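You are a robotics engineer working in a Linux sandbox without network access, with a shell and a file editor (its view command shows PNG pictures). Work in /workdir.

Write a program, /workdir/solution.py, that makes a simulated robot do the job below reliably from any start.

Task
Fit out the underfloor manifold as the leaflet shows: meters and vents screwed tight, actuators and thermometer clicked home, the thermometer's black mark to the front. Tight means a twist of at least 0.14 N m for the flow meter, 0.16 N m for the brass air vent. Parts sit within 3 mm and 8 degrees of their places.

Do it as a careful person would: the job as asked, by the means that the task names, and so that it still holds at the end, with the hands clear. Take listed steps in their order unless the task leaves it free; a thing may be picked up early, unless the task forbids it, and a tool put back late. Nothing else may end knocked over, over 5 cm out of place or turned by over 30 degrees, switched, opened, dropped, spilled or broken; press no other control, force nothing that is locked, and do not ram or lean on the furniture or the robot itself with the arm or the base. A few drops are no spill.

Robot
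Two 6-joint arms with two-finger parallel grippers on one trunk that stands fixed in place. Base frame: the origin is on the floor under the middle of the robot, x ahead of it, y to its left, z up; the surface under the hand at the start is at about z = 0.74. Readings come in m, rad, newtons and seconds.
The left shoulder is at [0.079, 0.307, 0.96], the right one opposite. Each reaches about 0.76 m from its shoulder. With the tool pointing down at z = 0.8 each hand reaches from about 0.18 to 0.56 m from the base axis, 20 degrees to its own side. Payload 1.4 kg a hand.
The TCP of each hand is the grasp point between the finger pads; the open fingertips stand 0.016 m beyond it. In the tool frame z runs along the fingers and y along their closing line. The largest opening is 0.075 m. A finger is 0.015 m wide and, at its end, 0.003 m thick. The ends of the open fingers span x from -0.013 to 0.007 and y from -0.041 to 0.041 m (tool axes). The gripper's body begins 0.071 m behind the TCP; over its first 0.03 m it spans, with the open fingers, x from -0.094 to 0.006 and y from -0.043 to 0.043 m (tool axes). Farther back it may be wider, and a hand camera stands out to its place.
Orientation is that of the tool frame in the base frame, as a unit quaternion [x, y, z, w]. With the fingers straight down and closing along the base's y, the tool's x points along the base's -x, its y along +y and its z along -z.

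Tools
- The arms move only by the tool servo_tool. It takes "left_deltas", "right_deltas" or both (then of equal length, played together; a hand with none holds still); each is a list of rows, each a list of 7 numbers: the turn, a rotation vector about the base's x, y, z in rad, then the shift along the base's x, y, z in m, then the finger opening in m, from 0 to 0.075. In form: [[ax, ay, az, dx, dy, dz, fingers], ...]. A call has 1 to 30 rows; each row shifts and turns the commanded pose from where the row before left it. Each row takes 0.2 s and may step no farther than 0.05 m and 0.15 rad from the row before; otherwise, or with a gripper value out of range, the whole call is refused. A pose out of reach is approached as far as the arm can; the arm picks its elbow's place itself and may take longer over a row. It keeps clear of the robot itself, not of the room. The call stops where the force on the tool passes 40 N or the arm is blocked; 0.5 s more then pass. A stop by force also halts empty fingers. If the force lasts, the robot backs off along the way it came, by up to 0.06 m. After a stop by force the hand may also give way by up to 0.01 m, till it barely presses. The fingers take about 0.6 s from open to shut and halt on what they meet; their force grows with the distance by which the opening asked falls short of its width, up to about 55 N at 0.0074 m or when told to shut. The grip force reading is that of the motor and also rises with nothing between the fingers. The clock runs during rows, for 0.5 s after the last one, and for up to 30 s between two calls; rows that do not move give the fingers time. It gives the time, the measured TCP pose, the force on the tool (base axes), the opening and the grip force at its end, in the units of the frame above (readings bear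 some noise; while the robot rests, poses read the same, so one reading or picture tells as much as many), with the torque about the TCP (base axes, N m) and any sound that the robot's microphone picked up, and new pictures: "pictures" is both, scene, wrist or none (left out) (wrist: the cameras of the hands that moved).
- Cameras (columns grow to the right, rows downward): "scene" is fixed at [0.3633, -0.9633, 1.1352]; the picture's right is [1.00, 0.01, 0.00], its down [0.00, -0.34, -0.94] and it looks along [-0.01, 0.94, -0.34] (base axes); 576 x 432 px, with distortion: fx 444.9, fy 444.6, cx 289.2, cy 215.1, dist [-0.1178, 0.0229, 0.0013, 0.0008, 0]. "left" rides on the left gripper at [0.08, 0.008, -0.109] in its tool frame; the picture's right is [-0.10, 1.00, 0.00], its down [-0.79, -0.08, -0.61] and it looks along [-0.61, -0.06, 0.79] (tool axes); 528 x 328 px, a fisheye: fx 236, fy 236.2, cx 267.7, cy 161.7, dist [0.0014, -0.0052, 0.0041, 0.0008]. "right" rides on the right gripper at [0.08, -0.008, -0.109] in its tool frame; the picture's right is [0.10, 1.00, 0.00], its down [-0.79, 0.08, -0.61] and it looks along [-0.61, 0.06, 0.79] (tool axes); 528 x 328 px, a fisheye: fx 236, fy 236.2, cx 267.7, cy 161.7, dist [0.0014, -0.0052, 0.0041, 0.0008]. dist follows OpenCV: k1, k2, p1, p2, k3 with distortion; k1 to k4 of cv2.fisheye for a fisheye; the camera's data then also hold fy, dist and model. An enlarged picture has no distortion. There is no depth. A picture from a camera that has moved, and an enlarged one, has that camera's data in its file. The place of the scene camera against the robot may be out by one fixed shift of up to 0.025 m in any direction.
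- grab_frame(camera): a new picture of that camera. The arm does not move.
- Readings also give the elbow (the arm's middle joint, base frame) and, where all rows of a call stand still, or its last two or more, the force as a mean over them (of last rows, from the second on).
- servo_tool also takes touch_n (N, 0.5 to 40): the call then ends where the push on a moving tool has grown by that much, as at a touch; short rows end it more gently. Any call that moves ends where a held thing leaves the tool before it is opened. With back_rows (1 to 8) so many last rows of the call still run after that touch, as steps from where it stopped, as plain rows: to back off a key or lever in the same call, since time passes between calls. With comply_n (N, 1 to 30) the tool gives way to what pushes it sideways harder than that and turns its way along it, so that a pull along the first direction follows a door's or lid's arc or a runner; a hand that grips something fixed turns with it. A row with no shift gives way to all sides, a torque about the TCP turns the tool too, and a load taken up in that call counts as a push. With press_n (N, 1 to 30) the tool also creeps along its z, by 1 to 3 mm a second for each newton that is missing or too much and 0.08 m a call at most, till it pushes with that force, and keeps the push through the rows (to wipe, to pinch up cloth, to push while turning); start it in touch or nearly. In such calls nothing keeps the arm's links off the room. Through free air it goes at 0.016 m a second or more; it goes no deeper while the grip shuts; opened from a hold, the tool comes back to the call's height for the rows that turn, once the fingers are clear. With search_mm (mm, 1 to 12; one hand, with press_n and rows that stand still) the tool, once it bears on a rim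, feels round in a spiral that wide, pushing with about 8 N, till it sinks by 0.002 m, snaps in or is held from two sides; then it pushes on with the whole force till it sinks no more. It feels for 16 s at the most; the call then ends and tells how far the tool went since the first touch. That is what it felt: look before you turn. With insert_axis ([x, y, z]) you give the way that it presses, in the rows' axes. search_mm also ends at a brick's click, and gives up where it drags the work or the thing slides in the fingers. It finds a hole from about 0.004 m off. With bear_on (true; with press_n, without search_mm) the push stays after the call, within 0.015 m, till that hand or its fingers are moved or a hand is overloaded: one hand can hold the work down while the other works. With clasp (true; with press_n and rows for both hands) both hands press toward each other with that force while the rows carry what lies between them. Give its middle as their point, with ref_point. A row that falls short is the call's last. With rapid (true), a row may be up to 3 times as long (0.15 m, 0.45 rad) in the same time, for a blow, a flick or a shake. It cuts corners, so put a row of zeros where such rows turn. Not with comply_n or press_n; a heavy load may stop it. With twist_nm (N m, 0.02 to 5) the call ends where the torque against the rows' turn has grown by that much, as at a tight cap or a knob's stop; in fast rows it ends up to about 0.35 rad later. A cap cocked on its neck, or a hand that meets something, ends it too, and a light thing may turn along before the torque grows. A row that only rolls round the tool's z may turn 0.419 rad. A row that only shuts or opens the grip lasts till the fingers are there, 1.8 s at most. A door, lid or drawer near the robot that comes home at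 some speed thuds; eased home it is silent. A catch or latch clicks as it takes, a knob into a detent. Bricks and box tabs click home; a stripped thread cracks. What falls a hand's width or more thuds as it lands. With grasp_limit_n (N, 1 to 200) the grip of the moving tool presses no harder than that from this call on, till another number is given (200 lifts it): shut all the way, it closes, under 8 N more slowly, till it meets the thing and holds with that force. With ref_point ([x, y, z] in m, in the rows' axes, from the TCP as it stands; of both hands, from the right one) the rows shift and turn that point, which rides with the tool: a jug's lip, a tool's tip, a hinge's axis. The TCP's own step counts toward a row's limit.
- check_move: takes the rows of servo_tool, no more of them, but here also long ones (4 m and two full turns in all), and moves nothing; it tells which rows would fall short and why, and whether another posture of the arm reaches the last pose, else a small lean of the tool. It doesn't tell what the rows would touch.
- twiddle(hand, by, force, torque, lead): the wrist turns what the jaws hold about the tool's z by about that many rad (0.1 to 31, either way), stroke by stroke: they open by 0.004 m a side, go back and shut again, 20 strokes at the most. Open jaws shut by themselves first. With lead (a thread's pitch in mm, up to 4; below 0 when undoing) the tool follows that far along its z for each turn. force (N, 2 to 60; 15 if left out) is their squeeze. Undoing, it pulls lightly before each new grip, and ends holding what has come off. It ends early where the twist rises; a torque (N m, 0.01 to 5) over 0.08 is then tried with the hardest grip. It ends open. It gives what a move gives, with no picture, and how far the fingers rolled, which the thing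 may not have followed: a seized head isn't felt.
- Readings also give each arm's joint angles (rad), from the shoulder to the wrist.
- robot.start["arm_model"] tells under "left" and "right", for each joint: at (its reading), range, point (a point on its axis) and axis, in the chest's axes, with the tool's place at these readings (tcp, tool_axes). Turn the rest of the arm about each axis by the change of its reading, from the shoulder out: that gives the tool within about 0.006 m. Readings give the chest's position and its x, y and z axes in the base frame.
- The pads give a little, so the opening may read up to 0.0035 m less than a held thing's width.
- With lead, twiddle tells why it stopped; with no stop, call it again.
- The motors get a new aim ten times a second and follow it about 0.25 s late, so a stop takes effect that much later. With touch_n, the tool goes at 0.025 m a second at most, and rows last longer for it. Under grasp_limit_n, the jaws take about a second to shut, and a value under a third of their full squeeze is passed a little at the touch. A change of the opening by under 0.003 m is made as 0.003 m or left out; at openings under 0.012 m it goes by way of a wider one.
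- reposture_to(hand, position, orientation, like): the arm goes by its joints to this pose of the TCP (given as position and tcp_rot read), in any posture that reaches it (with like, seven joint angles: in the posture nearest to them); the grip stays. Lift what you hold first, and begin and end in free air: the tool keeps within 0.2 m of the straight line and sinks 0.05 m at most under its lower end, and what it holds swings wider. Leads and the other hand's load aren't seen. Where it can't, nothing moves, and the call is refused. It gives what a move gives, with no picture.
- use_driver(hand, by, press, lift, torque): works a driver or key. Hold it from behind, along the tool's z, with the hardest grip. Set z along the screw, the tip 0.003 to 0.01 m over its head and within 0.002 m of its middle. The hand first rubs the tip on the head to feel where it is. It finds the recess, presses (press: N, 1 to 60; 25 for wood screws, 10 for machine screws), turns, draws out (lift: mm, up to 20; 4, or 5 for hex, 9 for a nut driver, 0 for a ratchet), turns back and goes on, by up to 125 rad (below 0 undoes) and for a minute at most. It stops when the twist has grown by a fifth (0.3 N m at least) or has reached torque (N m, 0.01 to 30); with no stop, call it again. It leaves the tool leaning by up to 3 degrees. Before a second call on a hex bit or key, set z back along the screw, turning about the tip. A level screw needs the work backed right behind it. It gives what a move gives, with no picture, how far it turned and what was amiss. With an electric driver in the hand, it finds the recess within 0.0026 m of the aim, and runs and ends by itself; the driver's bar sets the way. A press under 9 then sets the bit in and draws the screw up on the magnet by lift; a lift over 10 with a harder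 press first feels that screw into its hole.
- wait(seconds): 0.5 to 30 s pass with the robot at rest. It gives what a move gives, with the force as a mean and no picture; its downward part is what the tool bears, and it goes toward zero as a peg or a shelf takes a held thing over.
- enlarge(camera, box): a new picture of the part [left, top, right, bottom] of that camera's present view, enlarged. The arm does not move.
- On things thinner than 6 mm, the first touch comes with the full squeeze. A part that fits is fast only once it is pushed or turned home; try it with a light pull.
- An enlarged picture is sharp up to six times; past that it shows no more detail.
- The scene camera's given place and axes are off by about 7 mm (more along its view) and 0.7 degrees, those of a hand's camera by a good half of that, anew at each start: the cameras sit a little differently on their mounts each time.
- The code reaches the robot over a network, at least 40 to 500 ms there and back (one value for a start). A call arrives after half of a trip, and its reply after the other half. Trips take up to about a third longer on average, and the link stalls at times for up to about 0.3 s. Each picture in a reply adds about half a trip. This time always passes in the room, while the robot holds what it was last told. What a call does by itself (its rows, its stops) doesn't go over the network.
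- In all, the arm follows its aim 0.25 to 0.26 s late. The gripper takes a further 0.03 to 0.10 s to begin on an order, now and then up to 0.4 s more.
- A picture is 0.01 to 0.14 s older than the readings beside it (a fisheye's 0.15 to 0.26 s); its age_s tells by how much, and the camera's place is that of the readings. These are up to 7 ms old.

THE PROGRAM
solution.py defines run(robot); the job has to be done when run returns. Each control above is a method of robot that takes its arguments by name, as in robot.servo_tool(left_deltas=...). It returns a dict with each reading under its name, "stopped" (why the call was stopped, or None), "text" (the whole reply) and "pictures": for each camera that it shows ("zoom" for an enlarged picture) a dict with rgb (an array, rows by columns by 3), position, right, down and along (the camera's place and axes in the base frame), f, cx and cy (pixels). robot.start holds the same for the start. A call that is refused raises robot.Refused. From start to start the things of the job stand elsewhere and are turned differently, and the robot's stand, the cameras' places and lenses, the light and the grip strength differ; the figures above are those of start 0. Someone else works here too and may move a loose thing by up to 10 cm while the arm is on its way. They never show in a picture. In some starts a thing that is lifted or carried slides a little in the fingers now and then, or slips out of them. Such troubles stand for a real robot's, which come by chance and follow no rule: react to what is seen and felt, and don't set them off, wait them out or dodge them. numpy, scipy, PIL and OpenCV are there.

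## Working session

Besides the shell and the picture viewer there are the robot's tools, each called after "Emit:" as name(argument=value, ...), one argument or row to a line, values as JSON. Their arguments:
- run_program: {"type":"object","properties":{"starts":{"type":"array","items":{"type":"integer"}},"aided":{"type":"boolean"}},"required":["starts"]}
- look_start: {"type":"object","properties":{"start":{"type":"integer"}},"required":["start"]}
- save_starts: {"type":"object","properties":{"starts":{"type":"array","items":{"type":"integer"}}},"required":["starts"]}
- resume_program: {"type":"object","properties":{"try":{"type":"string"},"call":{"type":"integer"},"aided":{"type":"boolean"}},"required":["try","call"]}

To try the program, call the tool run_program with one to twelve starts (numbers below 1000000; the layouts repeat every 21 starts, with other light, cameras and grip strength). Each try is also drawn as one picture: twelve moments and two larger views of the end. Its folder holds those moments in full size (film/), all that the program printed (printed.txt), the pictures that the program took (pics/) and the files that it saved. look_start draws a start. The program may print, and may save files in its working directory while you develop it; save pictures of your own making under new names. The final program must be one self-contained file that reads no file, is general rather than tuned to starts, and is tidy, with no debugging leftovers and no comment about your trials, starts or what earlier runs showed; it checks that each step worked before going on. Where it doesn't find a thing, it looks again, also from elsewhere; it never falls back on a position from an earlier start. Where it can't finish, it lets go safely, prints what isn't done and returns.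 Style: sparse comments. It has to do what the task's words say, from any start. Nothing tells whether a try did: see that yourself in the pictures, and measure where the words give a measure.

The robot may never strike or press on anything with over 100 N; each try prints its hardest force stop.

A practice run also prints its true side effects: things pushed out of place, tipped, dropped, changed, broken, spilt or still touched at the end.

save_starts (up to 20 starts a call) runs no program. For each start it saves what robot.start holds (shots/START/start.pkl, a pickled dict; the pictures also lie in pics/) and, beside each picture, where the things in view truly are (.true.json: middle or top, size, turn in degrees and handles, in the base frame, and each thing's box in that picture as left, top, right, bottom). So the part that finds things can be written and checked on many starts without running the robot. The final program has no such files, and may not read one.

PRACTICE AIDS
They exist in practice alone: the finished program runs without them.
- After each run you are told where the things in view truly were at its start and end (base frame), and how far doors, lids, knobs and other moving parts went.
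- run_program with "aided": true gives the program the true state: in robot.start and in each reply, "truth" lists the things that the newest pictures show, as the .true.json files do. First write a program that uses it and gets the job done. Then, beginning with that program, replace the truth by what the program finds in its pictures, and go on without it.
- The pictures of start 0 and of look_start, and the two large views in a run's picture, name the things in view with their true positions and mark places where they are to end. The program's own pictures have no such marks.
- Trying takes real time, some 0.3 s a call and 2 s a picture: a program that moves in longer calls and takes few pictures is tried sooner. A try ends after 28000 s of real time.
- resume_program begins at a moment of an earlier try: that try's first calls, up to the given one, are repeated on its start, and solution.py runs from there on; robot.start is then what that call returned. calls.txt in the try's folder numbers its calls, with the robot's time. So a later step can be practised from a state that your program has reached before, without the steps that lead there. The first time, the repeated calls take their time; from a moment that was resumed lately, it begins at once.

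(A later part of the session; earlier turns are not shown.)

```bash
cd /workdir && cat src/10_geometry.py src/20_shapes.py
```

```text
"""Fits out the underfloor manifold: meters, vents, collars, thermometer, rings, actuators."""
import itertools
from dataclasses import dataclass

import cv2
import numpy as np
from scipy.spatial.transform import Rotation

MM = 0.001
DEG = np.pi / 180
TABLE = 0.74
X, Y, Z = np.eye(3)


# ---------------------------------------------------------------- poses

def rot(vector):
    return Rotation.from_rotvec(vector).as_matrix()


def unrot(matrix):
    return Rotation.from_matrix(matrix).as_rotvec()


def about(axis, angle):
    return rot(np.multiply.outer(angle, axis))


def norm(v):
    return np.linalg.norm(v, axis=-1)


def unit(v):
    return v / np.maximum(norm(v), 1e-12)[..., None]


def wrap(angle):
    return (angle + np.pi) % (2 * np.pi) - np.pi


def heading(v):
    return np.arctan2(v[..., 1], v[..., 0])


def pose(p=(0, 0, 0), R=np.eye(3)):
    p = np.asarray(p, float)
    T = np.zeros(np.broadcast_shapes(p.shape[:-1], R.shape[:-2]) + (4, 4))
    T[..., :3, :3], T[..., :3, 3], T[..., 3, 3] = R, p, 1
    return T


def inv(T):
    return np.linalg.inv(T)


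def carry(T, points):
    """Points given in the frame T (or in each of many), in the outer frame."""
    points = np.asarray(points, float)
    if points.ndim == 1:
        return T[..., :3, :3] @ points + T[..., :3, 3]
    return points @ np.swapaxes(T[..., :3, :3], -1, -2) + T[..., None, :3, 3]


def shifted(T, by):
    return pose(T[..., :3, 3] + by, T[..., :3, :3])


def swung(T, vector, centre):
    R = rot(vector)
    return pose(centre - R @ centre, R) @ T


def nudged(T, twist):
    return pose(T[..., :3, 3] + twist[..., 3:], rot(twist[..., :3]) @ T[..., :3, :3])


def twist_between(A, B):
    return np.r_[unrot(B[:3, :3] @ A[:3, :3].T), B[:3, 3] - A[:3, 3]]


def line(A, B, step, turn=0.13):
    twist = twist_between(A, B)
    n = max(1, int(np.ceil(max(norm(twist[:3]) / turn, norm(twist[3:]) / step))))
    return nudged(A, np.outer(np.arange(1, n + 1) / n, twist))


def grid(*axes):
    return np.stack(np.meshgrid(*axes, indexing="ij"), -1).reshape(-1, len(axes))


def span(half, step):
    n = int(round(half / step))
    return np.arange(-n, n + 1) * step


def attitude(yaw, lean):
    """Tool axes with a level closing line, the fingers leaning from straight down toward yaw."""
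    return about(Z, yaw) @ about(Y, np.pi - lean)


# ---------------------------------------------------------------- arm kinematics

JOINT_LOW = np.array([-2.5, -1.535, 0.035, -1.535, -1.535, -2.059])
JOINT_HIGH = np.array([2.5, 2.059, 3.054, 1.535, 1.535, 2.059])
UPPER_ARM, FOREARM, ELBOW_BEND = 0.264, np.hypot(0.245, 0.06), np.arctan2(0.06, 0.245)
LINKS = np.array([[0.02, 0, 0], [0, 0, UPPER_ARM], [-0.06, 0, 0.245], [0, 0, 0.074], [0, 0, 0], [0.044, 0, 0.1663]])
JOINT_AXES = np.array([Z, Y, Y, Y, -X, Z])


def forward(base, q):
    """The tool's pose, and a point and the axis of each joint."""
    p, R, points, axes = base + np.zeros(q.shape[:-1] + (3,)), np.eye(3), [], []
    for i in range(6):
        R = R @ about(JOINT_AXES[i], q[..., i])
        points.append(p)
        axes.append(R @ JOINT_AXES[i])
        p = p + R @ LINKS[i]
    return pose(p, R), np.stack(points, -2), np.stack(axes, -2)


def inverse(base, T):
    """Joint angles for tool poses, and about how many metres are left to the arm's limits."""
    wrist = carry(T, -LINKS[5]) - base
    swing = heading(wrist)
    R = about(Z, -swing) @ T[..., :3, :3]
    pitch = np.arctan2(R[..., 0, 2], R[..., 2, 2]) % (2 * np.pi)
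    side = np.arcsin(np.clip(R[..., 1, 2], -1, 1))
    out = norm(wrist[..., :2]) - LINKS[0, 0] - LINKS[3, 2] * np.sin(pitch)
    up = wrist[..., 2] - LINKS[3, 2] * np.cos(pitch)
    length = np.hypot(out, up)
    bend = np.arccos(np.clip((length ** 2 - UPPER_ARM ** 2 - FOREARM ** 2) / (2 * UPPER_ARM * FOREARM), -1, 1))
    shoulder = np.arctan2(out, up) - np.arctan2(FOREARM * np.sin(bend), UPPER_ARM + FOREARM * np.cos(bend))
    elbow = bend + ELBOW_BEND
    roll = heading((about(X, side) @ about(Y, -pitch) @ R)[..., 0])
    q = np.stack([swing, shoulder, elbow, pitch - shoulder - elbow, side, roll], -1)
    room = np.minimum(q - JOINT_LOW, JOINT_HIGH - q).min(-1)
    return q, np.minimum(UPPER_ARM + FOREARM - length, 0.1 * room)


# ---------------------------------------------------------------- shapes (measures in mm)

class Shape:
    """Solids for hiding and collision, edges for fitting, and coloured surface points."""

    def __init__(self, name):
        self.name = name
        self.cylinders, self.boxes, self.barrels = np.zeros((0, 5)), np.zeros((0, 6)), np.zeros((0, 4))
        self.edges, self.skin, self.tints = np.zeros((0, 7)), np.zeros((0, 3)), np.zeros(0, str)
        self.middle, self.size = np.zeros(3), 0

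    def ring(self, r, z, x=0, y=0, stripe=False, count=None):
        count = count or max(24, int(3 * r))
        a = np.arange(count) * 2 * np.pi / count
        out, along = np.c_[np.cos(a), np.sin(a), 0 * a], np.c_[-np.sin(a), np.cos(a), 0 * a]
        self.edges = np.r_[self.edges, np.c_[(r * out + (x, y, z)) * MM, along * r * a[1] * MM, 0 * a + stripe]]

    def outline(self, corners, step=8, closed=True):
        corners = np.array(corners, float)
        for a, b in zip(corners, np.roll(corners, -1, 0)[:None if closed else -1]):
            n = max(2, int(norm(b - a) / step))
            points = a + np.outer((np.arange(n) + 0.5) / n, b - a)
            self.edges = np.r_[self.edges, np.c_[points * MM, np.tile((b - a) / n * MM, (n, 1)), np.zeros(n)]]

    def rectangle(self, x0, x1, y0, y1, z, step=8):
        self.outline([(x0, y0, z), (x1, y0, z), (x1, y1, z), (x0, y1, z)], step)

    def paint(self, tint, points):
        self.skin, self.tints = np.r_[self.skin, np.array(points) * MM], np.r_[self.tints, [tint] * len(points)]

    def paint_round(self, tint, r, z, x=0, y=0, count=12):
        a = np.arange(count) * 2 * np.pi / count
        self.paint(tint, np.c_[x + r * np.cos(a), y + r * np.sin(a), z + 0 * a])

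    def cylinder(self, r, z0, z1, x=0, y=0, sides=0):
        self.cylinders = np.r_[self.cylinders, [np.array([x, y, z0, z1, r]) * MM]]
        for z in np.linspace(z0 + 1.2, z1 - 1.2, sides):
            self.barrels = np.r_[self.barrels, [np.array([x, y, z, r]) * MM]]

    def box(self, x0, x1, y0, y1, z0, z1):
        self.boxes = np.r_[self.boxes, [np.array([x0, y0, z0, x1, y1, z1]) * MM]]

    def finish(self):
        c = self.cylinders
        self.low = np.r_[self.boxes[:, :3], np.c_[c[:, :2] - c[:, 4:], c[:, 2]]].min(0)
        self.high = np.r_[self.boxes[:, 3:], np.c_[c[:, :2] + c[:, 4:], c[:, 3]]].max(0)
        self.middle, self.size = (self.low + self.high) / 2, norm(self.high - self.low) / 2
        self.radius, self.height = self.high[0], self.high[2]
        return self

    def edges_from(self, eye):
        """Rows of point, tangent step and stripe flag, with the outlines of round sides as seen from eye."""
        b, rows = self.barrels, [self.edges]
        to_eye = eye[:2] - b[:, :2]
        for side in (1, -1):
            a = heading(to_eye) + side * np.arccos(np.minimum(1, b[:, 3] / norm(to_eye)))
            points = b[:, :3] + b[:, 3:] * np.c_[np.cos(a), np.sin(a), 0 * a]
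            rows.append(np.c_[points, np.tile([0, 0, 2 * MM, 0], (len(b), 1))])
        return np.vstack(rows)

    def hides(self, points, eye, grow):
        o, d = points[:, None], (eye - points)[:, None] + 1e-12
        a, b = (self.boxes[:, :3] - grow - o) / d, (self.boxes[:, 3:] + grow - o) / d
        hidden = (np.maximum(np.minimum(a, b).max(2), 0) < np.minimum(np.maximum(a, b).min(2), 1)).any(1)
        c = self.cylinders
        off = o[..., :2] - c[:, :2]
        square, mixed = (d[..., :2] ** 2).sum(2), (off * d[..., :2]).sum(2)
        root = np.sqrt(np.maximum(mixed ** 2 - square * ((off ** 2).sum(2) - (c[:, 4] + grow) ** 2), 0))
        a, b = (c[:, 2] - grow - o[..., 2]) / d[..., 2], (c[:, 3] + grow - o[..., 2]) / d[..., 2]
        enter = np.maximum(np.maximum((-mixed - root) / square, np.minimum(a, b)), 0)
        leave = np.minimum(np.minimum((-mixed + root) / square, np.maximum(a, b)), 1)
        return hidden | (enter < leave).any(1)

    def distance(self, points):
        best = np.full(len(points), np.inf)
        for b in self.boxes:
            over = np.maximum(b[:3] - points, points - b[3:])
            best = np.minimum(best, norm(np.maximum(over, 0)) + np.minimum(over.max(1), 0))
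        for x, y, z0, z1, r in self.cylinders:
            out, over = np.hypot(points[:, 0] - x, points[:, 1] - y) - r, np.maximum(z0 - points[:, 2], points[:, 2] - z1)
            best = np.minimum(best, np.hypot(np.maximum(out, 0), np.maximum(over, 0)) + np.minimum(np.maximum(out, over), 0))
        return best


LOOPS = (-82.5, -27.5, 27.5, 82.5)


def manifold_shape():
    s = Shape("manifold")

    def port(x, y, foot, top, r, bore):
        for radius, z in ((r - 0.2, top), (bore, top), (r - 0.35, foot + 0.5)):
            s.ring(radius, z, x, y, count=24)
        s.cylinder(r - 0.35, foot, top, x, y, sides=3)
        s.paint_round("brass", r - 2, top, x, y, 3)

    for x in LOOPS:
        port(x, 48, 100, 110, 12, 6.5)
        s.ring(10.4, 103.2, x, -48, count=24)
        s.cylinder(10.35, 84.5, 103.2, x, -48, sides=5)
        s.cylinder(16, 75, 84.5, x, -48)
        s.cylinder(1.5, 103, 106.5, x, -48)
        s.paint_round("brass", 6, 104, x, -48, 4)
        s.paint("white", [(x - 27.5, 48, 100), (x + 29, -48, 75)])
    port(-138, 48, 100, 120, 8, 3.4)
    s.box(-210, 210, -95, 95, 0, 17.9)
    s.rectangle(-210, 210, -95, 95, 18)
    s.rectangle(-85.2, 85.2, -89.9, -75.8, 18)
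    s.paint("white", [(x, -83, 18) for x in (-80, 20, 80)] + [(x, -48, 75) for x in (-150, -130, -110)])
    s.paint("brown", grid((-190, -160, 150, 170, 195), (-82, 0, 82), [18]))
    for x in (-115, 115):
        s.rectangle(x - 12, x + 12, -88, 88, 20.6)
    for y, top, tint in ((48, 100, "red"), (-48, 75, "blue")):
        port(146.1, y, top, top + 10, 14, 8.1)
        s.box(-203, 178, y - 17, y + 17, top - 34, top)
        s.box(-188, -177, y - 20, y + 20, top, top + 20)
        s.paint(tint, [(-182.5, y + dy, top + 20) for dy in (-12, 0, 12)])
        for x in (-115, 115):
            s.box(x - 11, x + 11, y - 19, y + 19, 20, top - 30)
        for x in LOOPS:
            s.cylinder(10, top - 52, top - 30, x, y)
    return s.finish()


def rack_shape():
    s = Shape("rack")
    s.box(-85, 85, -105, 105, 0, 20)
    s.rectangle(-85, 85, -105, 105, 20)
    return s.finish()


def meter_shape():
    s = Shape("flow meter")
    s.cylinder(6, 0, 8, sides=2)
    s.cylinder(11.73, 8, 23, sides=6)
    s.cylinder(7, 23, 62, sides=14)
    s.cylinder(4.2, 62, 66)
    for r, z in ((11.73, 8), (11.73, 23), (10.73, 24), (7, 24), (4.5, 66)):
        s.ring(r, z)
    for k in range(5):
        s.ring(7.18, 32.35 + 7 * k, stripe=True)
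    s.paint_round("brass", 12, 15)
    s.paint_round("brass", 9.5, 24)
    s.paint_round("white", 7.2, 43)
    s.paint_round("white", 7.2, 58)
    return s.finish()


def vent_shape():
    s = Shape("air vent")
    s.cylinder(7.5, 0, 8, sides=2)
    s.cylinder(10.5, 8, 18)
    s.cylinder(14.94, 18, 47.5, sides=12)
    s.cylinder(13, 47, 50.7)
    s.cylinder(5, 51, 59, sides=4)
    s.cylinder(4, 59, 60)
    for r, z in ((6, 0), (14.94, 18), (13.42, 50.95), (5, 50.95), (5, 59), (4.2, 60)):
        s.ring(r, z)
    for z in (22, 32, 42):
        s.paint_round("brass", 15, z)
    s.paint_round("dark", 2, 60, count=4)
    return s.finish()


def thermometer_shape():
    s = Shape("thermometer")
    s.cylinder(3, 0, 20, sides=6)
    s.cylinder(19.94, 20, 32.1, sides=5)
    s.cylinder(18.5, 32, 33)
    for r, z in ((19.94, 20), (19.94, 32.1), (18.88, 33)):
        s.ring(r, z)
    s.rectangle(-5, 5, -12.78, -8.5, 33.25, step=1)
    for r in (13.57, 16.6):
        s.outline([(r * np.cos(a), r * np.sin(a), 33.25) for a in np.linspace(-25, 205, 24) * DEG], closed=False)
    s.paint_round("white", 6, 33)
    s.paint("red", [(15 * np.cos(a), 15 * np.sin(a), 33) for a in np.array([-10, 30, 70]) * DEG])
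    s.paint("blue", [(-15 * np.cos(a), 15 * np.sin(a), 33) for a in np.array([-10, 30, 70]) * DEG])
    return s.finish()


def sleeve_shape(name, tint, r, bore, height):
    s = Shape(name)
    s.cylinder(r, 0, height, sides=6)
    for z in (0.1, height - 0.1):
        s.ring(r, z)
        s.ring(bore, z)
    for radius, z in (((r + bore) / 2, 0), (r, height / 2), ((r + bore) / 2, height)):
        s.paint_round(tint, radius, z)
    return s.finish()


def actuator_shape():
    s = Shape("actuator")
    s.cylinder(20, 0, 40, sides=14)
    s.cylinder(17.5, 40, 44)
    s.cylinder(11, 44, 50)
    s.cylinder(10, 50, 51)
    for r, z in ((19.95, 0), (12.2, 0), (18, 44), (11, 46), (10.05, 51)):
        s.ring(r, z)
    s.ring(20.2, 12.5, stripe=True)
    for r, z in ((16, 0), (20, 5), (20, 22), (20, 35), (15, 45)):
        s.paint_round("white", r, z)
    s.paint_round("blue", 6, 51)
    s.paint_round("blue", 11, 48.5)
    return s.finish()


def stand_shape():
    s = Shape("robot stand")
    s.box(-100, 175, -440, 440, 790, 860)
    return s.finish()


MANIFOLD, RACK, STAND = manifold_shape(), rack_shape(), stand_shape()
METER, VENT, THERMOMETER, ACTUATOR = meter_shape(), vent_shape(), thermometer_shape(), actuator_shape()
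COLLAR = sleeve_shape("locking collar", "red", 13.15, 8.4, 18)
RING = sleeve_shape("adapter ring", "grey", 17.46, 11.1, 15)

# Sections of a finger along the tool's z: its back edge and its thickness.
FINGER = np.array([(16, -7, 3.2), (9, -14, 4.5), (2, -21, 5.8), (-6, -30, 7.3), (-14, -38, 10), (-23, -48, 14),
                   (-33, -61, 20), (-44, -100, 31), (-58, -100, 33)])


def sheet(a, b, c, d, step):
    """Points over the four-cornered patch between the lines ab and cd."""
    a, b, c, d = np.array([a, b, c, d], float)
    rows = int(max(norm(c - a), norm(d - b)) / step) + 2
    return np.vstack([np.linspace(p, q, int(norm(q - p) / step) + 2)
                      for p, q in zip(np.linspace(a, c, rows), np.linspace(b, d, rows))])


def finger_cloud():
    sections = [[(6, 0, z), (6, thick, z), ((6 + back) / 2, thick, z), (back, thick if z < -40 else thick / 2, z), (back, 0, z)]
                for z, back, thick in FINGER]
    return np.unique(np.vstack([sheet(p[i - 1], p[i], q[i - 1], q[i], 7 if p[0][2] > -10 else 11).round(1)
                                for p, q in zip(sections, sections[1:]) for i in range(5)]), axis=0) * MM


def palm_cloud():
    angles = np.arange(12) * np.pi / 6
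    motors = [(-44 + 33 * np.cos(a), 33 * np.sin(a), z) for a in angles for z in range(-100, -280, -22)]
    return np.vstack([grid(np.linspace(-94, 6, 9), span(48, 12), [-60]), grid((-94, -44, 6), span(48, 16), (-75, -90)),
                      motors, grid(range(0, 80, 10), (-10, 10), [-120]), grid((72, 90, 108), (-20, 0, 20), (-104, -140))]) * MM


FINGER_CLOUD, PALM_CLOUD = finger_cloud(), palm_cloud()


def hand_cloud(gap):
    finger = FINGER_CLOUD + (0, gap / 2, 0)
    return np.vstack([finger, finger * (1, -1, 1), PALM_CLOUD])


# A finger's outline as its camera sees it: outer edge, tip and inner edge.
FINGER_OUTLINE = ([(2.8, 18.2, -34.6), (2.8, 7.8, -9.3), (2.8, 3.6, 14.5)], [(4.4, 0.4, 16), (4.4, 1.8, 16)],
                  [(-10.3, -0.27, 15), (-21.4, 0.05, 4.9), (-45.7, 2.2, -17.9)])


def fingertip_shape(gap):
    s = Shape("fingertips")
    for side, edge in itertools.product((1, -1), FINGER_OUTLINE):
        s.outline(np.add(edge, (0, gap / MM / 2, 0)) * (1, side, 1), step=0.3 if len(edge) == 2 else 1, closed=False)
    return s


class Body:
    def __init__(self, shape, where):
        self.shape, self.pose = shape, where

    @property
    def middle(self):
        return carry(self.pose, self.shape.middle)

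    @property
    def upright(self):
        return self.pose[2, 2] > 0.9

    def hides(self, points, eye, grow):
        to_middle, rays = self.middle - eye, unit(points - eye)
        near = norm(np.cross(rays, to_middle)) < self.shape.size + 3 * MM
        hidden, local = np.zeros(len(points), bool), inv(self.pose)
        if near.any():
            hidden[near] = self.shape.hides(carry(local, points[near]), carry(local, eye), grow)
        return hidden

    def distance(self, points, within):
        """Distance of points from the body; beyond `within` it is only a lower bound."""
        local = carry(inv(self.pose), points)
        result = np.maximum(self.shape.low - local, local - self.shape.high).max(-1)
        near = result < within
        result[near] = self.shape.distance(local[near])
        return result
```

```bash
cd /workdir && cat src/30_vision.py src/40_calibration.py
```

```text
# ---------------------------------------------------------------- pictures and model fitting

def camera_pose(data):
    return pose(data["position"], rot(unrot(np.array([data[k] for k in ("right", "down", "along")]).T)))


class Picture:
    def __init__(self, data, camera):
        self.rgb, self.camera = data["rgb"], camera
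        self.f = np.array([data["f"], data.get("fy", data["f"])])
        self.fisheye = np.array(data["dist"]) if data.get("model") == "fisheye" else None
        self.centre = np.array([data["cx"], data["cy"]]) - 0.5 * (self.fisheye is not None)
        self.size = np.array(self.rgb.shape[1::-1])
        self.soft = 1.0 if self.fisheye is not None else 1.6
        self.smooth = cv2.GaussianBlur(self.rgb.astype(np.float32), (0, 0), 0.65 * self.soft)
        r, g, b = cv2.split(self.smooth)
        self.channels = cv2.merge([0.3 * r + 0.59 * g + 0.11 * b, (r + g) / 2 - b, r - g])
        self.border = np.ones(self.rgb.shape[:2], np.uint8)
        self.border[4:-4, 4:-4] = 0
        if self.fisheye is not None:
            rows, columns = np.indices(self.border.shape)
            self.border[np.hypot(columns - self.centre[0], rows - self.centre[1]) > 1.08 * self.f[0]] = 1
        self.blind, self.jaws, self.cache = self.border.copy(), None, {}

    @property
    def eye(self):
        return self.camera[:3, 3]

    def project(self, points):
        p = (points - self.eye) @ self.camera[:3, :3]
        if self.fisheye is None:
            return p[..., :2] / np.maximum(p[..., 2:], 1e-4) * self.f + self.centre
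        r = np.maximum(norm(p[..., :2]), 1e-12)
        angle = np.arctan2(r, p[..., 2])
        bent = angle * np.polyval([*self.fisheye[::-1], 1], angle ** 2)
        return p[..., :2] * (bent / r)[..., None] * self.f + self.centre

    def at_height(self, pixels, z):
        """The points at this height that the pixels show."""
        p = (np.asarray(pixels, float) - self.centre) / self.f
        depth = np.ones_like(p[..., :1])
        if self.fisheye is not None:
            angle = bent = np.maximum(norm(p), 1e-9)[..., None]
            for _ in range(3):
                angle = bent / np.polyval([*self.fisheye[::-1], 1], angle ** 2)
            p, depth = p * np.sin(angle) / bent, np.cos(angle)
        rays = np.concatenate([p, depth], -1) @ self.camera[:3, :3].T
        return self.eye + rays * (z - self.eye[2]) / np.minimum(rays[..., 2:], -1e-3)

    def at(self, image, pixels):
        p = np.clip(np.rint(pixels), 0, self.size - 1).astype(int)
        return image[p[..., 1], p[..., 0]]

    def mask_hand(self, tool, gap, margin):
        self.jaws = inv(tool), gap / 2 + MM
        root = [(-70, 3, -36), (-100, 3, -44), (-100, -40, -62), (8, -40, -75), (8, 36, -75), (8, 36, -43), (4, 24, -41)]
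        corners = np.vstack([*FINGER_OUTLINE, root]) * MM + (0, gap / 2, 0)
        rim = np.vstack([np.linspace(a, b, 6) for a, b in zip(corners, np.roll(corners, -1, 0))])
        for side in (1, -1):
            pixels = np.clip(self.project(carry(tool, rim * (1, side, 1))), -9999, 9999).astype(np.int32)
            cv2.fillPoly(self.blind, [pixels], 1)
            cv2.polylines(self.blind, [pixels], True, 1, int(2 * margin * self.f[0] / 0.14) + 2)

    def sees(self, points, others=(), body=None):
        pixels = self.project(points)
        seen = self.at(self.blind, pixels) == 0
        if self.jaws:
            between = (np.abs(carry(self.jaws[0], points)) < (0.04, self.jaws[1], 0.045)).all(-1)
            seen |= between & (self.at(self.border, pixels) == 0)
        for other in ([body] if body else []) + [o for o in others if o is not body]:
            seen[seen] = ~other.hides(points[seen], self.eye, -0.4 * MM if other is body else 0.8 * MM)
        return seen

    def edge_distances(self):
        """Distance to the nearest edge, for each of eight edge directions."""
        if "edges" not in self.cache:
            gx, gy = (cv2.Sobel(self.channels, cv2.CV_32F, i, 1 - i) for i in (1, 0))
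            angle = np.arctan2(2 * (gx * gy).sum(2), (gx * gx - gy * gy).sum(2)) / 2
            size = np.sqrt((gx * gx + gy * gy).sum(2)) * self.soft
            edges = cv2.Canny((size * np.cos(angle)).astype(np.int16), (size * np.sin(angle)).astype(np.int16),
                              35, 70, L2gradient=True) > 0
            self.cache["edges"] = [
                cv2.distanceTransform((~edges | (np.cos(2 * angle - k * np.pi / 4) < 0.68)).astype(np.uint8), cv2.DIST_L2, 3)
                for k in range(8)]
        return self.cache["edges"]

    def closeness(self, blur):
        if blur not in self.cache:
            maps = [np.exp(-0.5 * (d / blur) ** 2) for d in self.edge_distances()]
            width = int(10 * blur) | 1
            self.cache[blur] = np.array([m - 0.6 * cv2.blur(m, (width, width)) for m in maps]) * (self.blind == 0)
        return self.cache[blur]

    def edge_offsets(self, pixels, normals, stripes, reach):
        """Places and weights of the strongest edges (or dark stripes) along each normal."""
        steps = span(reach + 1, 0.5)
        along = normals[:, ::-1] * (1, -1)
        profile = 0
        for k in (-1, 0, 1):
            p = ((pixels + k * along)[:, None] + steps[:, None] * normals[:, None]).astype(np.float32)
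            profile = profile + cv2.remap(self.channels, p[..., 0], p[..., 1], cv2.INTER_CUBIC,
                                          borderMode=cv2.BORDER_REPLICATE) / 3
        strength = norm(np.gradient(profile, 0.5, axis=1))
        grey = np.pad(profile[stripes, :, 0], ((0, 0), (5, 5)), "edge")
        strength[stripes] = (grey[:, :-10] + grey[:, 10:]) / 2 - grey[:, 5:-5]
        a, b, c = strength[:, :-2], strength[:, 1:-1], strength[:, 2:]
        peaks = np.where((b > a) & (b >= c) & (b > 2.5), b, 0)
        places = steps[1:-1] + np.clip(0.25 * (a - c) / np.minimum(a - 2 * b + c, -1e-6), -1, 1)
        best = np.argsort(-peaks, 1)[:, :4]
        peaks = np.take_along_axis(peaks, best, 1)
        return np.take_along_axis(places, best, 1), peaks / (peaks + 8 / self.soft)


def seen_edges(body, picture, others):
    """Points, tangent steps and stripe flags of the body's edges that the picture should show."""
    rows = body.shape.edges_from(carry(inv(body.pose), picture.eye))
    points = carry(body.pose, rows[:, :3])
    seen = picture.sees(points, others, body)
    return points[seen], rows[seen, 3:6] @ body.pose[:3, :3].T, rows[seen, 6] > 0


def match_scores(body, picture, others, poses, blur, most=150):
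    """How well the body's edges lie on the picture's at each of the poses, which are near its own."""
    points, steps, _ = seen_edges(body, picture, others)
    if len(points) < 10:
        return np.zeros(len(poses))
    lengths = np.cumsum(np.minimum(norm(picture.project(points + steps) - picture.project(points)), 3 * blur))
    chosen = np.unique(np.searchsorted(lengths, np.linspace(0, lengths[-1], most, endpoint=False)))
    points, steps = points[chosen], steps[chosen]
    way = np.rint(heading(picture.project(points + 0.1 * steps) - picture.project(points)) / (np.pi / 8) + 4).astype(int) % 8
    p = np.clip(np.rint(picture.project(carry(poses @ inv(body.pose), points))), 0, picture.size - 1).astype(int)
    return picture.closeness(blur)[way, p[..., 1], p[..., 0]].mean(1)


TRUST = 0.15  # the errors of neighbouring edge points are far from independent


@dataclass
class Fit:
    pose: np.ndarray
    score: float = 0.0
    count: int = 0
    information: np.ndarray = None
    pull: np.ndarray = None
    surprise: float = 0.0


def edge_terms(body, picture, others, width):
    points, steps, stripes = seen_edges(body, picture, others)
    if len(points) < 3:
        return None
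    pixels = picture.project(points)
    slopes = np.stack([picture.project(points + 1e-5 * axis) - pixels for axis in (X, Y, Z)], 2) / 1e-5
    along = (slopes @ steps[..., None])[..., 0]
    normals = unit(along)[:, ::-1] * (1, -1)
    gradient = (normals[:, None] @ slopes)[:, 0]
    places, weights = picture.edge_offsets(pixels, normals, stripes, 2.5 * width)
    jacobian = np.c_[np.cross(points - body.pose[:3, 3], gradient), gradient]
    return jacobian / width, places / width, weights, np.minimum(1, norm(along) / 3)


def fit(body, pictures, others, spread, start=None, widths=(2.5, 1.6, 1.1, 0.8)):
    """Pulls the body's edges onto the pictures'. The columns of spread are the twists by which its pose may be off."""
    trial = Body(body.shape, body.pose if start is None else start)
    others = [o for o in others if o is not body]
    prior = np.linalg.inv(spread @ spread.T + 1e-10 * np.eye(6))
    for width in widths:
        terms = [t for t in (edge_terms(trial, p, others, width * p.soft) for p in pictures) if t]
        if not terms:
            return Fit(trial.pose)
        J, places, strengths, shares = (np.concatenate(t) for t in zip(*terms))
        off, step, each = twist_between(body.pose, trial.pose), np.zeros(6), np.arange(len(J))
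        for _ in range(8):
            misses = places - (J @ step)[:, None]
            weights = strengths * np.exp(-0.5 * misses ** 2)
            best = weights.argmax(1)
            weights = weights[each, best] * shares
            information, pull = (J.T * weights) @ J, (J.T * weights) @ misses[each, best]
            change = np.linalg.solve(TRUST * information + prior, TRUST * pull - prior @ (off + step))
            step += change
        trial.pose = nudged(trial.pose, step)
    return Fit(trial.pose, weights.sum() / shares.sum(), int(shares.sum()), TRUST * information,
               TRUST * (pull - information @ change), (off + step) @ prior @ (off + step))


def search(body, pictures, others, spread, starts=3, count=1500):
    """Like fit, where the pose may be off by many pixels: samples poses, coarse to fine, and fits the best few."""
    picture, random = pictures[0], np.random.default_rng(0)
    points = seen_edges(body, picture, others)[0]
    if len(points) < 10:
        return Fit(body.pose)
    moves = (picture.project(carry(nudged(body.pose, 0.01 * spread.T), points)) - picture.project(points)) / 0.01
    ways, sizes, _ = np.linalg.svd(moves.reshape(len(moves), -1) / np.sqrt(len(points)), full_matrices=False)
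    ways, sizes = ways.T @ spread.T, sizes + 1e-6
    samples = random.normal(0, 1.3, (2 * count, len(sizes)))
    blurs = [b for b in (9, 6, 4, 2.5) if np.prod(np.maximum(1, 3.5 * sizes / b)) > count / 4]
    for blur in blurs + [2.5, 1.5]:
        scores = match_scores(body, picture, others, nudged(body.pose, samples @ ways), blur)
        order, best = np.argsort(0.002 * norm(samples) ** 2 - scores)[:400], []
        while len(order) and len(best) < 20:
            best.append(samples[order[0]])
            order = order[norm((samples[order] - best[-1]) * sizes) > 1.5 * blur]
        samples = np.repeat(best, count // len(best), 0)
        samples = np.r_[best, samples + random.normal(0, np.minimum(0.6, 0.6 * blur / sizes), samples.shape)]
    trials = [fit(body, pictures, others, spread, nudged(body.pose, z @ ways)) for z in [0 * sizes] + best[:starts]]
    return max(trials, key=lambda trial: trial.score - 0.002 * trial.surprise)


def leeway(turn=(0, 0, 0), shift=(0, 0, 0), axes=np.eye(3)):
    """A spread for fit, from degrees about and millimetres along the given axes."""
    return np.kron(np.eye(2), axes) * np.r_[np.multiply(turn, DEG), np.multiply(shift, MM)]


RIGID = leeway()


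# ---------------------------------------------------------------- self-calibration

class Calibration:
    """Kalman filter over the errors of both arms and their cameras, and the manifold's place on the table."""

    OFFSET, SAG, BASE, MOUNT, PLAY, DRIFT = (slice(*s) for s in ((0, 6), (6, 9), (9, 15), (15, 21), (21, 27), (27, 30)))
    SIGMA = np.r_[[0.02] + [0.035] * 5, 0.001, 0.002, 0.003, 0.003, 0.005, 0.001, [1.5 * MM] * 3, [0.005] * 3, [3.5 * MM] * 3,
                  0.0015, 0.002, 0.003, 0.003, 0.002, 0.002, [0.5 * MM] * 3]
    START = {"left": 0, "right": 30}

    def __init__(self):
        self.state = np.zeros(63)
        self.covariance = np.diag(np.r_[self.SIGMA, self.SIGMA, 0.05, 0.05, 0.2] ** 2)
        for hand in self.START:
            self.of(hand)[self.SAG] = 0.001, 0.003, 0.004

    def of(self, hand):
        return self.state[self.START[hand]:][:30]

    @property
    def manifold(self):
        x, y, yaw = self.state[60:]
        return pose((x, y, TABLE), about(Z, yaw))

    def move_manifold(self, where, shift, turn):
        self.state[60:] = where[0, 3], where[1, 3], heading(where[:3, 0])
        self.covariance[60:, 60:] += np.diag([shift, shift, turn]) ** 2

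    def forget_play(self, hand, change):
        keep = np.ones(63)
        keep[self.START[hand]:][21:30] = np.exp(-np.r_[np.abs(change) / 0.2, [norm(change) / 0.6] * 3])
        fresh = np.r_[self.SIGMA, self.SIGMA, 0, 0, 0] ** 2 * (1 - keep ** 2)
        self.covariance = self.covariance * np.outer(keep, keep) + np.diag(fresh)

    @staticmethod
    def gravity(tool, points, axes):
        masses = [((points[1] + points[2]) / 2, 1.5), ((points[2] + points[3]) / 2, 1.0), (points[4], 0.8),
                  (points[4] + 0.08 * tool[:3, 2], 0.7)]
        lever = np.cross(axes[1], Z)
        return np.array([sum(9.8 * m * (p - points[j]) @ lever for p, m in masses[j - 1:]) for j in (1, 2, 3)])

    def error(self, arm, q):
        """Takes the tool's pose as read at these joint angles to its true pose."""
        s = self.of(arm.name)
        read, points, axes = forward(arm.base, q)
        true_q = q + s[self.OFFSET] + s[self.PLAY] + arm.lash
        true_q[1:4] += s[self.SAG] * self.gravity(read, points, axes)
        true = swung(forward(arm.base, true_q)[0], s[self.BASE][:3], arm.base)
        return shifted(true, s[self.BASE][3:] + s[self.DRIFT]) @ inv(read)

    def mount(self, arm):
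        return nudged(arm.mount, self.of(arm.name)[self.MOUNT])

    def sensitivity(self, arm, point):
        """The twist, at a point, by which all that the hand's camera sees appears off, for each unknown."""
        tool, points, axes = forward(arm.base, arm.q)

        def turns(axes, centres):
            return np.c_[axes, np.cross(axes, point - centres)]

        def shifts(axes):
            return np.c_[0 * axes, axes]

        joints, own = turns(axes, points), arm.tool[:3, :3].T
        A = np.zeros((6, 63))
        A[:, self.START[arm.name]:][:, :30] = -np.vstack([
            joints, joints[1:4] * self.gravity(tool, points, axes)[:, None], turns(np.eye(3), arm.base), shifts(np.eye(3)),
            turns(own, arm.camera[:3, 3]), shifts(own), joints, shifts(np.eye(3))]).T
        return A

    def manifold_sensitivity(self, arm):
        A = self.sensitivity(arm, self.manifold[:3, 3])
        A[[3, 4, 2], [60, 61, 62]] = 1
        return A

    def finger_sensitivity(self, arm):
        used = np.zeros(63)
        used[self.START[arm.name]:][self.MOUNT] = 1
        return self.sensitivity(arm, arm.tool[:3, 3]) * used

    def finger_doubt(self, arm):
        return norm(self.spread(self.finger_sensitivity(arm))[3:]).mean()

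    def spread(self, A, freedom=RIGID, factor=1):
        values, vectors = np.linalg.eigh(factor ** 2 * A @ self.covariance @ A.T + freedom @ freedom.T)
        return vectors * np.sqrt(np.maximum(values, 0))

    def learn(self, arm, result, expected, sensitivity, freedom=RIGID):
        """Takes in a fit of something whose pose should be expected(), but for its freedom. Returns the mended fit."""
        in_camera, before, P = inv(arm.camera) @ result.pose, self.state.copy(), self.covariance
        for _ in range(4):
            A = sensitivity(arm)
            off = twist_between(expected(), arm.camera @ in_camera) + A @ (self.state - before)
            gain = P @ A.T @ np.linalg.inv(np.eye(6) + result.information @ (A @ P @ A.T + freedom @ freedom.T))
            self.state = before + gain @ (result.information @ off + result.pull)
            arm.locate()
        P = P - gain @ result.information @ A @ P
        self.covariance = (P + P.T) / 2
        return arm.camera @ in_camera
```

```bash
cd /workdir && cat src/50_arm.py dev/x0.py
```

```text
# ---------------------------------------------------------------- one arm

class Trouble(Exception):
    """A step did not go as planned."""


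class Arm:
    """Moves and looks in true coordinates, as far as the calibration knows them."""

    LASH = np.array([0.001, 0, 0, 0, 0.0024, 0.0022])
    WIDE, GAP_SCALE = 0.075, 1.043

    def __init__(self, robot, name, calibration):
        self.robot, self.name, self.calibration = robot, name, calibration
        self.side = 1 if name == "left" else -1
        self.base = np.array([0.06, 0.3 * self.side, 0.96])
        self.lash, self.q, self.opening = np.zeros(6), None, self.WIDE
        self.held, self.grip = None, None
        self.read(robot.start)
        self.aim = self.reading
        self.lens = robot.start["pictures"][name]
        self.mount = inv(self.reading) @ camera_pose(self.lens)

    def read(self, reply):
        angles = reply[self.name + "_joint angles"]
        q = np.array([-self.side * angles[0], angles[1], angles[3], angles[4],
                      self.side * (angles[5] - np.pi / 2), -self.side * angles[6]])
        if self.q is not None:
            change = np.where(np.abs(q - self.q) > 0.0015, q - self.q, 0)
            self.lash = np.clip(self.lash - change, -self.LASH, self.LASH)
            self.calibration.forget_play(self.name, change)
        self.q, self.reply = q, reply
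        self.reading = pose(reply[self.name + "_position"], forward(self.base, q)[0][:3, :3])
        self.gap = reply[self.name + "_finger_gap"] * self.GAP_SCALE
        mean = self.name + "_mean force"
        self.force = np.array(reply[mean if mean in reply["text"] else self.name + "_contact_force"])
        self.torque = np.array(reply[self.name + "_torque"])
        self.locate()

    def locate(self):
        self.tool = self.calibration.error(self, self.q) @ self.reading
        if self.held:
            self.held.pose = self.tool @ self.grip

    @property
    def camera(self):
        return self.tool @ self.calibration.mount(self)

    def as_read(self, target):
        wanted = inv(self.calibration.error(self, self.q)) @ target
        for _ in range(2):
            wanted = inv(self.calibration.error(self, inverse(self.base, wanted)[0])) @ target
        return wanted

    def room(self, targets):
        """Metres left to the arm's limits at each of the poses."""
        q, room = inverse(self.base, targets)
        q = q - self.calibration.of(self.name)[Calibration.OFFSET]
        return np.minimum(room, 0.1 * np.minimum(q - JOINT_LOW, JOINT_HIGH - q).min(-1))

    def aloft(self, T, height):
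        """The nearest pose in reach that is over T at this height or more, leaning out and drawn in as needed."""
        out = unit((T[:3, 3] - self.base) * (1, 1, 0))
        lean, pull = grid(np.arange(0, 70, 3) * DEG, np.arange(0, 0.3, 0.015)).T
        poses = pose([*T[:2, 3], max(height, T[2, 3])] - np.outer(pull, out), about(np.cross(out, Z), lean) @ T[:3, :3])
        return poses[np.argmin(lean + 8 * pull + 10 * (self.room(poses) < 5 * MM))]

    def sweep(self, corners):
        """Poses along the way through the corners that is straight for the joints, slower toward its ends."""
        q = inverse(self.base, np.array(corners))[0]
        poses = forward(self.base, np.vstack([np.linspace(a, b, 60) for a, b in zip(q, q[1:])]))[0]
        turns = norm(unrot(poses[1:, :3, :3] @ poses[:-1, :3, :3].swapaxes(1, 2)))
        rows = np.cumsum(np.maximum(norm(np.diff(poses[:, :3, 3], axis=0)) / 0.036, turns / 0.13))
        count = int(rows[-1]) + 2
        speeds = np.minimum(1, 0.5 * np.minimum(np.arange(1, count + 1), np.arange(count, 0, -1)))
        return poses[1:][np.searchsorted(rows, np.cumsum(speeds) / speeds.sum() * rows[-1] - 1e-9)]

    def send(self, rows, **options):
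        for first in range(0, len(rows), 30):
            chunk = [[*map(float, row), float(self.opening)] for row in rows[first:first + 30]]
            self.read(self.robot.servo_tool(**{self.name + "_deltas": chunk}, **options))
            for row in chunk:
                self.aim = nudged(self.aim, np.array(row[:6]))
            if self.reply["stopped"] or "out of reach" in self.reply["text"]:
                self.aim = self.reading
                return False
        return True

    def follow(self, targets, rest=0, **options):
        rows, aim = [], self.aim
        for target in targets:
            for step in line(aim, self.as_read(target), 0.048, 0.148):
                rows.append(twist_between(aim, step))
                aim = step
        return self.send(rows + [np.zeros(6)] * rest, **options)

    @property
    def goal(self):
        return self.calibration.error(self, self.q) @ self.aim

    def move(self, target, step=0.02, **options):
        return self.follow(line(self.goal, target, step), **options)

    def settle(self, target, within=0.5 * MM, tries=5, weights=(1, 1, 0.5)):
        """Edges the command on until the tool itself is at the target."""
        for _ in range(tries):
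            off = twist_between(self.tool, target)
            if norm(off[3:] * weights) < within and norm(off[:3]) < 0.8 * DEG:
                break
            count = int(max(norm(off[3:]) / 0.01, norm(off[:3]) / 0.05)) + 1
            self.send([0.75 * off / count] * count)
        return norm((target[:3, 3] - self.tool[:3, 3]) * weights)

    def set_gap(self, opening, **options):
        self.opening = float(np.clip(opening, 0, self.WIDE))
        self.send([np.zeros(6)] * 2, **options)

    def picture(self, take, masked=True):
        """Pictures are older than their readings, so one taken while the arm still creeps is taken again."""
        for _ in range(3):
            data, before = take(), self.reading
            self.reading = camera_pose(data) @ inv(self.mount)
            creep = twist_between(before, self.reading)
            if norm(creep[3:]) < 0.25 * MM and norm(creep[:3]) < 0.1 * DEG:
                break
        self.calibration.forget_play(self.name, np.full(6, 0.02))
        self.locate()
        picture = Picture(data, self.camera)
        if masked:
            picture.mask_hand(self.tool, self.gap, 0.6 * MM + 2 * self.calibration.finger_doubt(self))
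        return picture

    def look(self):
        return self.picture(lambda: self.robot.grab_frame(camera=self.name)["pictures"][self.name])

    def zoom(self, point, radius, masked=True):
        """An enlarged picture of a ball round the point."""
        whole = Picture(self.lens, self.camera)
        half = np.clip(whole.f[0] * radius / norm(point - whole.eye), 36, 120)
        pixel = np.clip(whole.project(point), half, whole.size - half)
        box = [int(v) for v in (*(pixel - half), *(pixel + half))]
        return self.picture(lambda: self.robot.enlarge(camera=self.name, box=box)["pictures"]["zoom"], masked)


class Lab:
    def __init__(self, robot):
        self.robot=robot;self.cal=Calibration();self.arms={h:Arm(robot,h,self.cal) for h in('left','right')}
        self.parts=[];SH={'flow meter':METER,'brass air vent':VENT,'dial thermometer':THERMOMETER,'red locking collar':COLLAR,'grey adapter ring':RING,'white actuator':ACTUATOR}
        for t in robot.start['truth']:
            T=pose([*t['centre'][:2],t['foot_top_z'][0]],about(Z,t['yaw']*DEG))
            if t['name'] in SH: self.parts.append(Body(SH[t['name']],T))
            else: self.cal.move_manifold(T,0,0)
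        self.manifold=Body(MANIFOLD,self.cal.manifold)
        T=self.of(THERMOMETER)[0].pose@pose((.02,-.065,-.004));self.rack=Body(RACK,T)
    def of(self,sh): return [p for p in self.parts if p.shape is sh]
    def bodies(self): return [self.manifold,self.rack]+self.parts
    def track(self,arm,p):
        cal=self.cal;self.manifold.pose=cal.manifold
        f=search(self.manifold,[p],self.bodies(),cal.spread(cal.manifold_sensitivity(arm),factor=1.5))
        if f.score>.55 and f.count>40: cal.learn(arm,f,lambda:cal.manifold,cal.manifold_sensitivity)
        self.manifold.pose=cal.manifold;p.camera=arm.camera;p.jaws=inv(arm.tool),p.jaws[1]
    def fingers(self,arm):
        p=arm.zoom(arm.tool[:3,3],.055,False);cal=self.cal
        f=search(Body(fingertip_shape(arm.gap),arm.tool),[p],[],cal.spread(cal.finger_sensitivity(arm),factor=1.3))
        if f.score>.55: cal.learn(arm,f,lambda:arm.tool,cal.finger_sensitivity)
    def observe(self,arm,body,p,freedom):
        cal=self.cal;sens=lambda arm:cal.sensitivity(arm,body.pose[:3,3])
        f=search(body,[p],self.bodies(),cal.spread(sens(arm),freedom,1.5))
        if f.score>.45: body.pose=cal.learn(arm,f,lambda:body.pose,sens,freedom)
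        return f
    def inhand(self,arm,p):
        f=search(arm.held,[p],[b for b in self.bodies()],leeway((1,3,3*(arm.held.shape is THERMOMETER)),(2,.5,2),arm.tool[:3,:3]))
        if f.score>.4: arm.grip=inv(arm.tool)@f.pose;arm.locate()
        dlog('grip',mm(arm.grip[:3,3]),dg(arm.grip[:2,2]))
    def clearance(self,poses,cloud,ignore=(),within=.02):
        points=carry(poses,cloud);flat=points.reshape(-1,3);low,high=flat.min(0),flat.max(0)
        d=np.full(len(flat),within)
        for b in self.bodies():
            if b not in ignore and norm(b.middle-np.clip(b.middle,low,high))<b.shape.size+within: d=np.minimum(d,b.distance(flat,within))
        return d.reshape(points.shape[:-1]).min(-1)
    def travel(self,arm,T):
        cloud=hand_cloud(max(arm.gap,arm.opening))
        if arm.held: cloud=np.r_[cloud,carry(arm.grip,arm.held.shape.edges[:,:3])]
        A=arm.goal
        for z in (.84,.88,.92,.95,.98,1.01):
            path=arm.sweep([A,arm.aloft(A,z),arm.aloft(T,z),T]);c=self.clearance(path,cloud,[arm.held])
            if c.min()>min(.015,c[0]-.001,c[-1]-.001): break
        dlog('travel',z,len(path),mm(c.min()));assert arm.follow(path)
    def tour(self,arm):
        M=self.cal.manifold[:3,3];s=arm.side
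        for i,(dx,dy,z,yaw,lean) in enumerate(((-.1,.15,1.0,-10,20),(-.1,.03,.95,50,25),(-.12,.1,.93,-40,15))):
            p=M+(dx,dy*s,0);p[2]=z
            T=pose(p,attitude(heading(p-arm.base)+yaw*s*DEG,lean*DEG))
            while arm.room(T)<.02: T[:2,3]-=.01*unit((p-arm.base)[:2])
            self.travel(arm,T)
            if i==0: self.fingers(arm)
            self.track(arm,arm.look())
    def grasp_pose(self,arm,P,yaw,lean,h):
        R=attitude(yaw,lean);return pose(P[:3,3]+Z*h-R@(-.001,0,.009),R)
    def pick(self,arm,part,yaw,lean,h,**k):
        arm.opening=2*part.shape.radius+.022
        self.travel(arm,shifted(self.grasp_pose(arm,part.pose,yaw,lean,h),Z*(part.shape.height-h+.025)))
        self.observe(arm,part,arm.zoom(part.middle,.06),leeway((.2,.2,5*(part.shape is THERMOMETER)),(6,6,.7)))
        T=self.grasp_pose(arm,part.pose,yaw,lean,h);arm.move(shifted(T,Z*.02),.015);arm.move(T,.007);arm.settle(T,.8*MM)
        arm.set_gap(0,**k);arm.held,arm.grip=part,inv(arm.tool)@part.pose;arm.grip[1,3]=0
        self.st(arm,'picked');arm.move(shifted(arm.goal,Z*.04),.01)
    def st(self,arm,tag,seat=None):
        d=twist_between(arm.aim,arm.reading)
        dlog(tag,'t=%.1f'%arm.reply['time_s'],'lag',mm(d[3:]),dg(d[:3]),'F',arm.force.tolist(),'T',arm.torque.tolist(),'gap',mm(arm.gap),arm.reply[arm.name+'_finger_force'],'q6',dg(arm.q[5]),
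             *(('part',mm(arm.held.pose[:3,3]-carry(self.cal.manifold,seat)),dg(arm.held.pose[:2,2])) if seat is not None and arm.held else ()))
    def over(self,arm,seat,up):
        P=arm.held.pose;T=swung(arm.tool,np.cross(P[:3,2],Z),P[:3,3])
        return shifted(T,carry(self.cal.manifold,seat)+Z*up-P[:3,3])
    def see(self,arm,seat):
        p=arm.zoom(carry(self.cal.manifold,seat)+Z*.01,.07);self.track(arm,p);self.inhand(arm,p);self.st(arm,'seen',seat)
    def align(self,arm,seat,yaw,lean,h):
        T=self.grasp_pose(arm,pose(carry(self.cal.manifold,seat)),yaw,lean,h);dlog('room',arm.room(T))
        self.travel(arm,shifted(T,Z*.02));self.see(arm,seat)
        arm.settle(self.over(arm,seat,.004));self.see(arm,seat);arm.settle(self.over(arm,seat,.003),.4*MM);self.st(arm,'aligned',seat)
    def scene(self,P,half=.05):
        d=self.robot.start['pictures']['scene'];C=camera_pose(d);p=carry(inv(C),P);u=p[:2]/p[2];u=u*(1+d['dist'][0]*(u@u))*d['f']+(d['cx'],d['cy']);s=half*d['f']/norm(p)
        try: self.robot.enlarge(camera='scene',box=[int(x) for x in (max(0,u[0]-s*4/3),max(0,u[1]-s),min(576,u[0]+s*4/3),min(432,u[1]+s))])
        except Exception as e: dlog(e)
    def truth(self,name,near):
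        r=self.robot.grab_frame(camera='scene')
        L=[t for t in r['truth'] if name in t['name']]
        if L:
            t=min(L,key=lambda t:norm(t['centre']-near));dlog('TRUTH',[v for k,v in t.items() if k not in('box','size','name')],[(t['centre'],t['yaw']) for t in r['truth'][:1]])
    def put(self,arm,seat,n=5):
        for i in range(n):
            arm.send([np.r_[0,0,0,0,0,-.001]]*2+[np.zeros(6)]*2);self.st(arm,'down',seat)
    def plan(self,arm,seat,h,leans,part,gap,stroke=True):
        S=pose(carry(self.cal.manifold,seat));best=None
        for lean in leans:
            yaws=heading(S[:3,3]-arm.base)+span(110,5)*DEG
            T=np.array([self.grasp_pose(arm,S,y,lean*DEG,h) for y in yaws])
            c=self.clearance(T,hand_cloud(gap),[part])
            ok=(arm.room(T)>.006)&(arm.room(shifted(T,Z*.03))>.005)&(c>.003)
            dlog(lean,''.join('#' if o else '.' for o in ok))
            for k,g in itertools.groupby(range(len(ok)),lambda i:ok[i]):
                g=list(g)
                if k and (best is None or len(g)>best[0]): best=(len(g),yaws[g[0]],yaws[g[-1]],lean*DEG)
        return best[1:]
```

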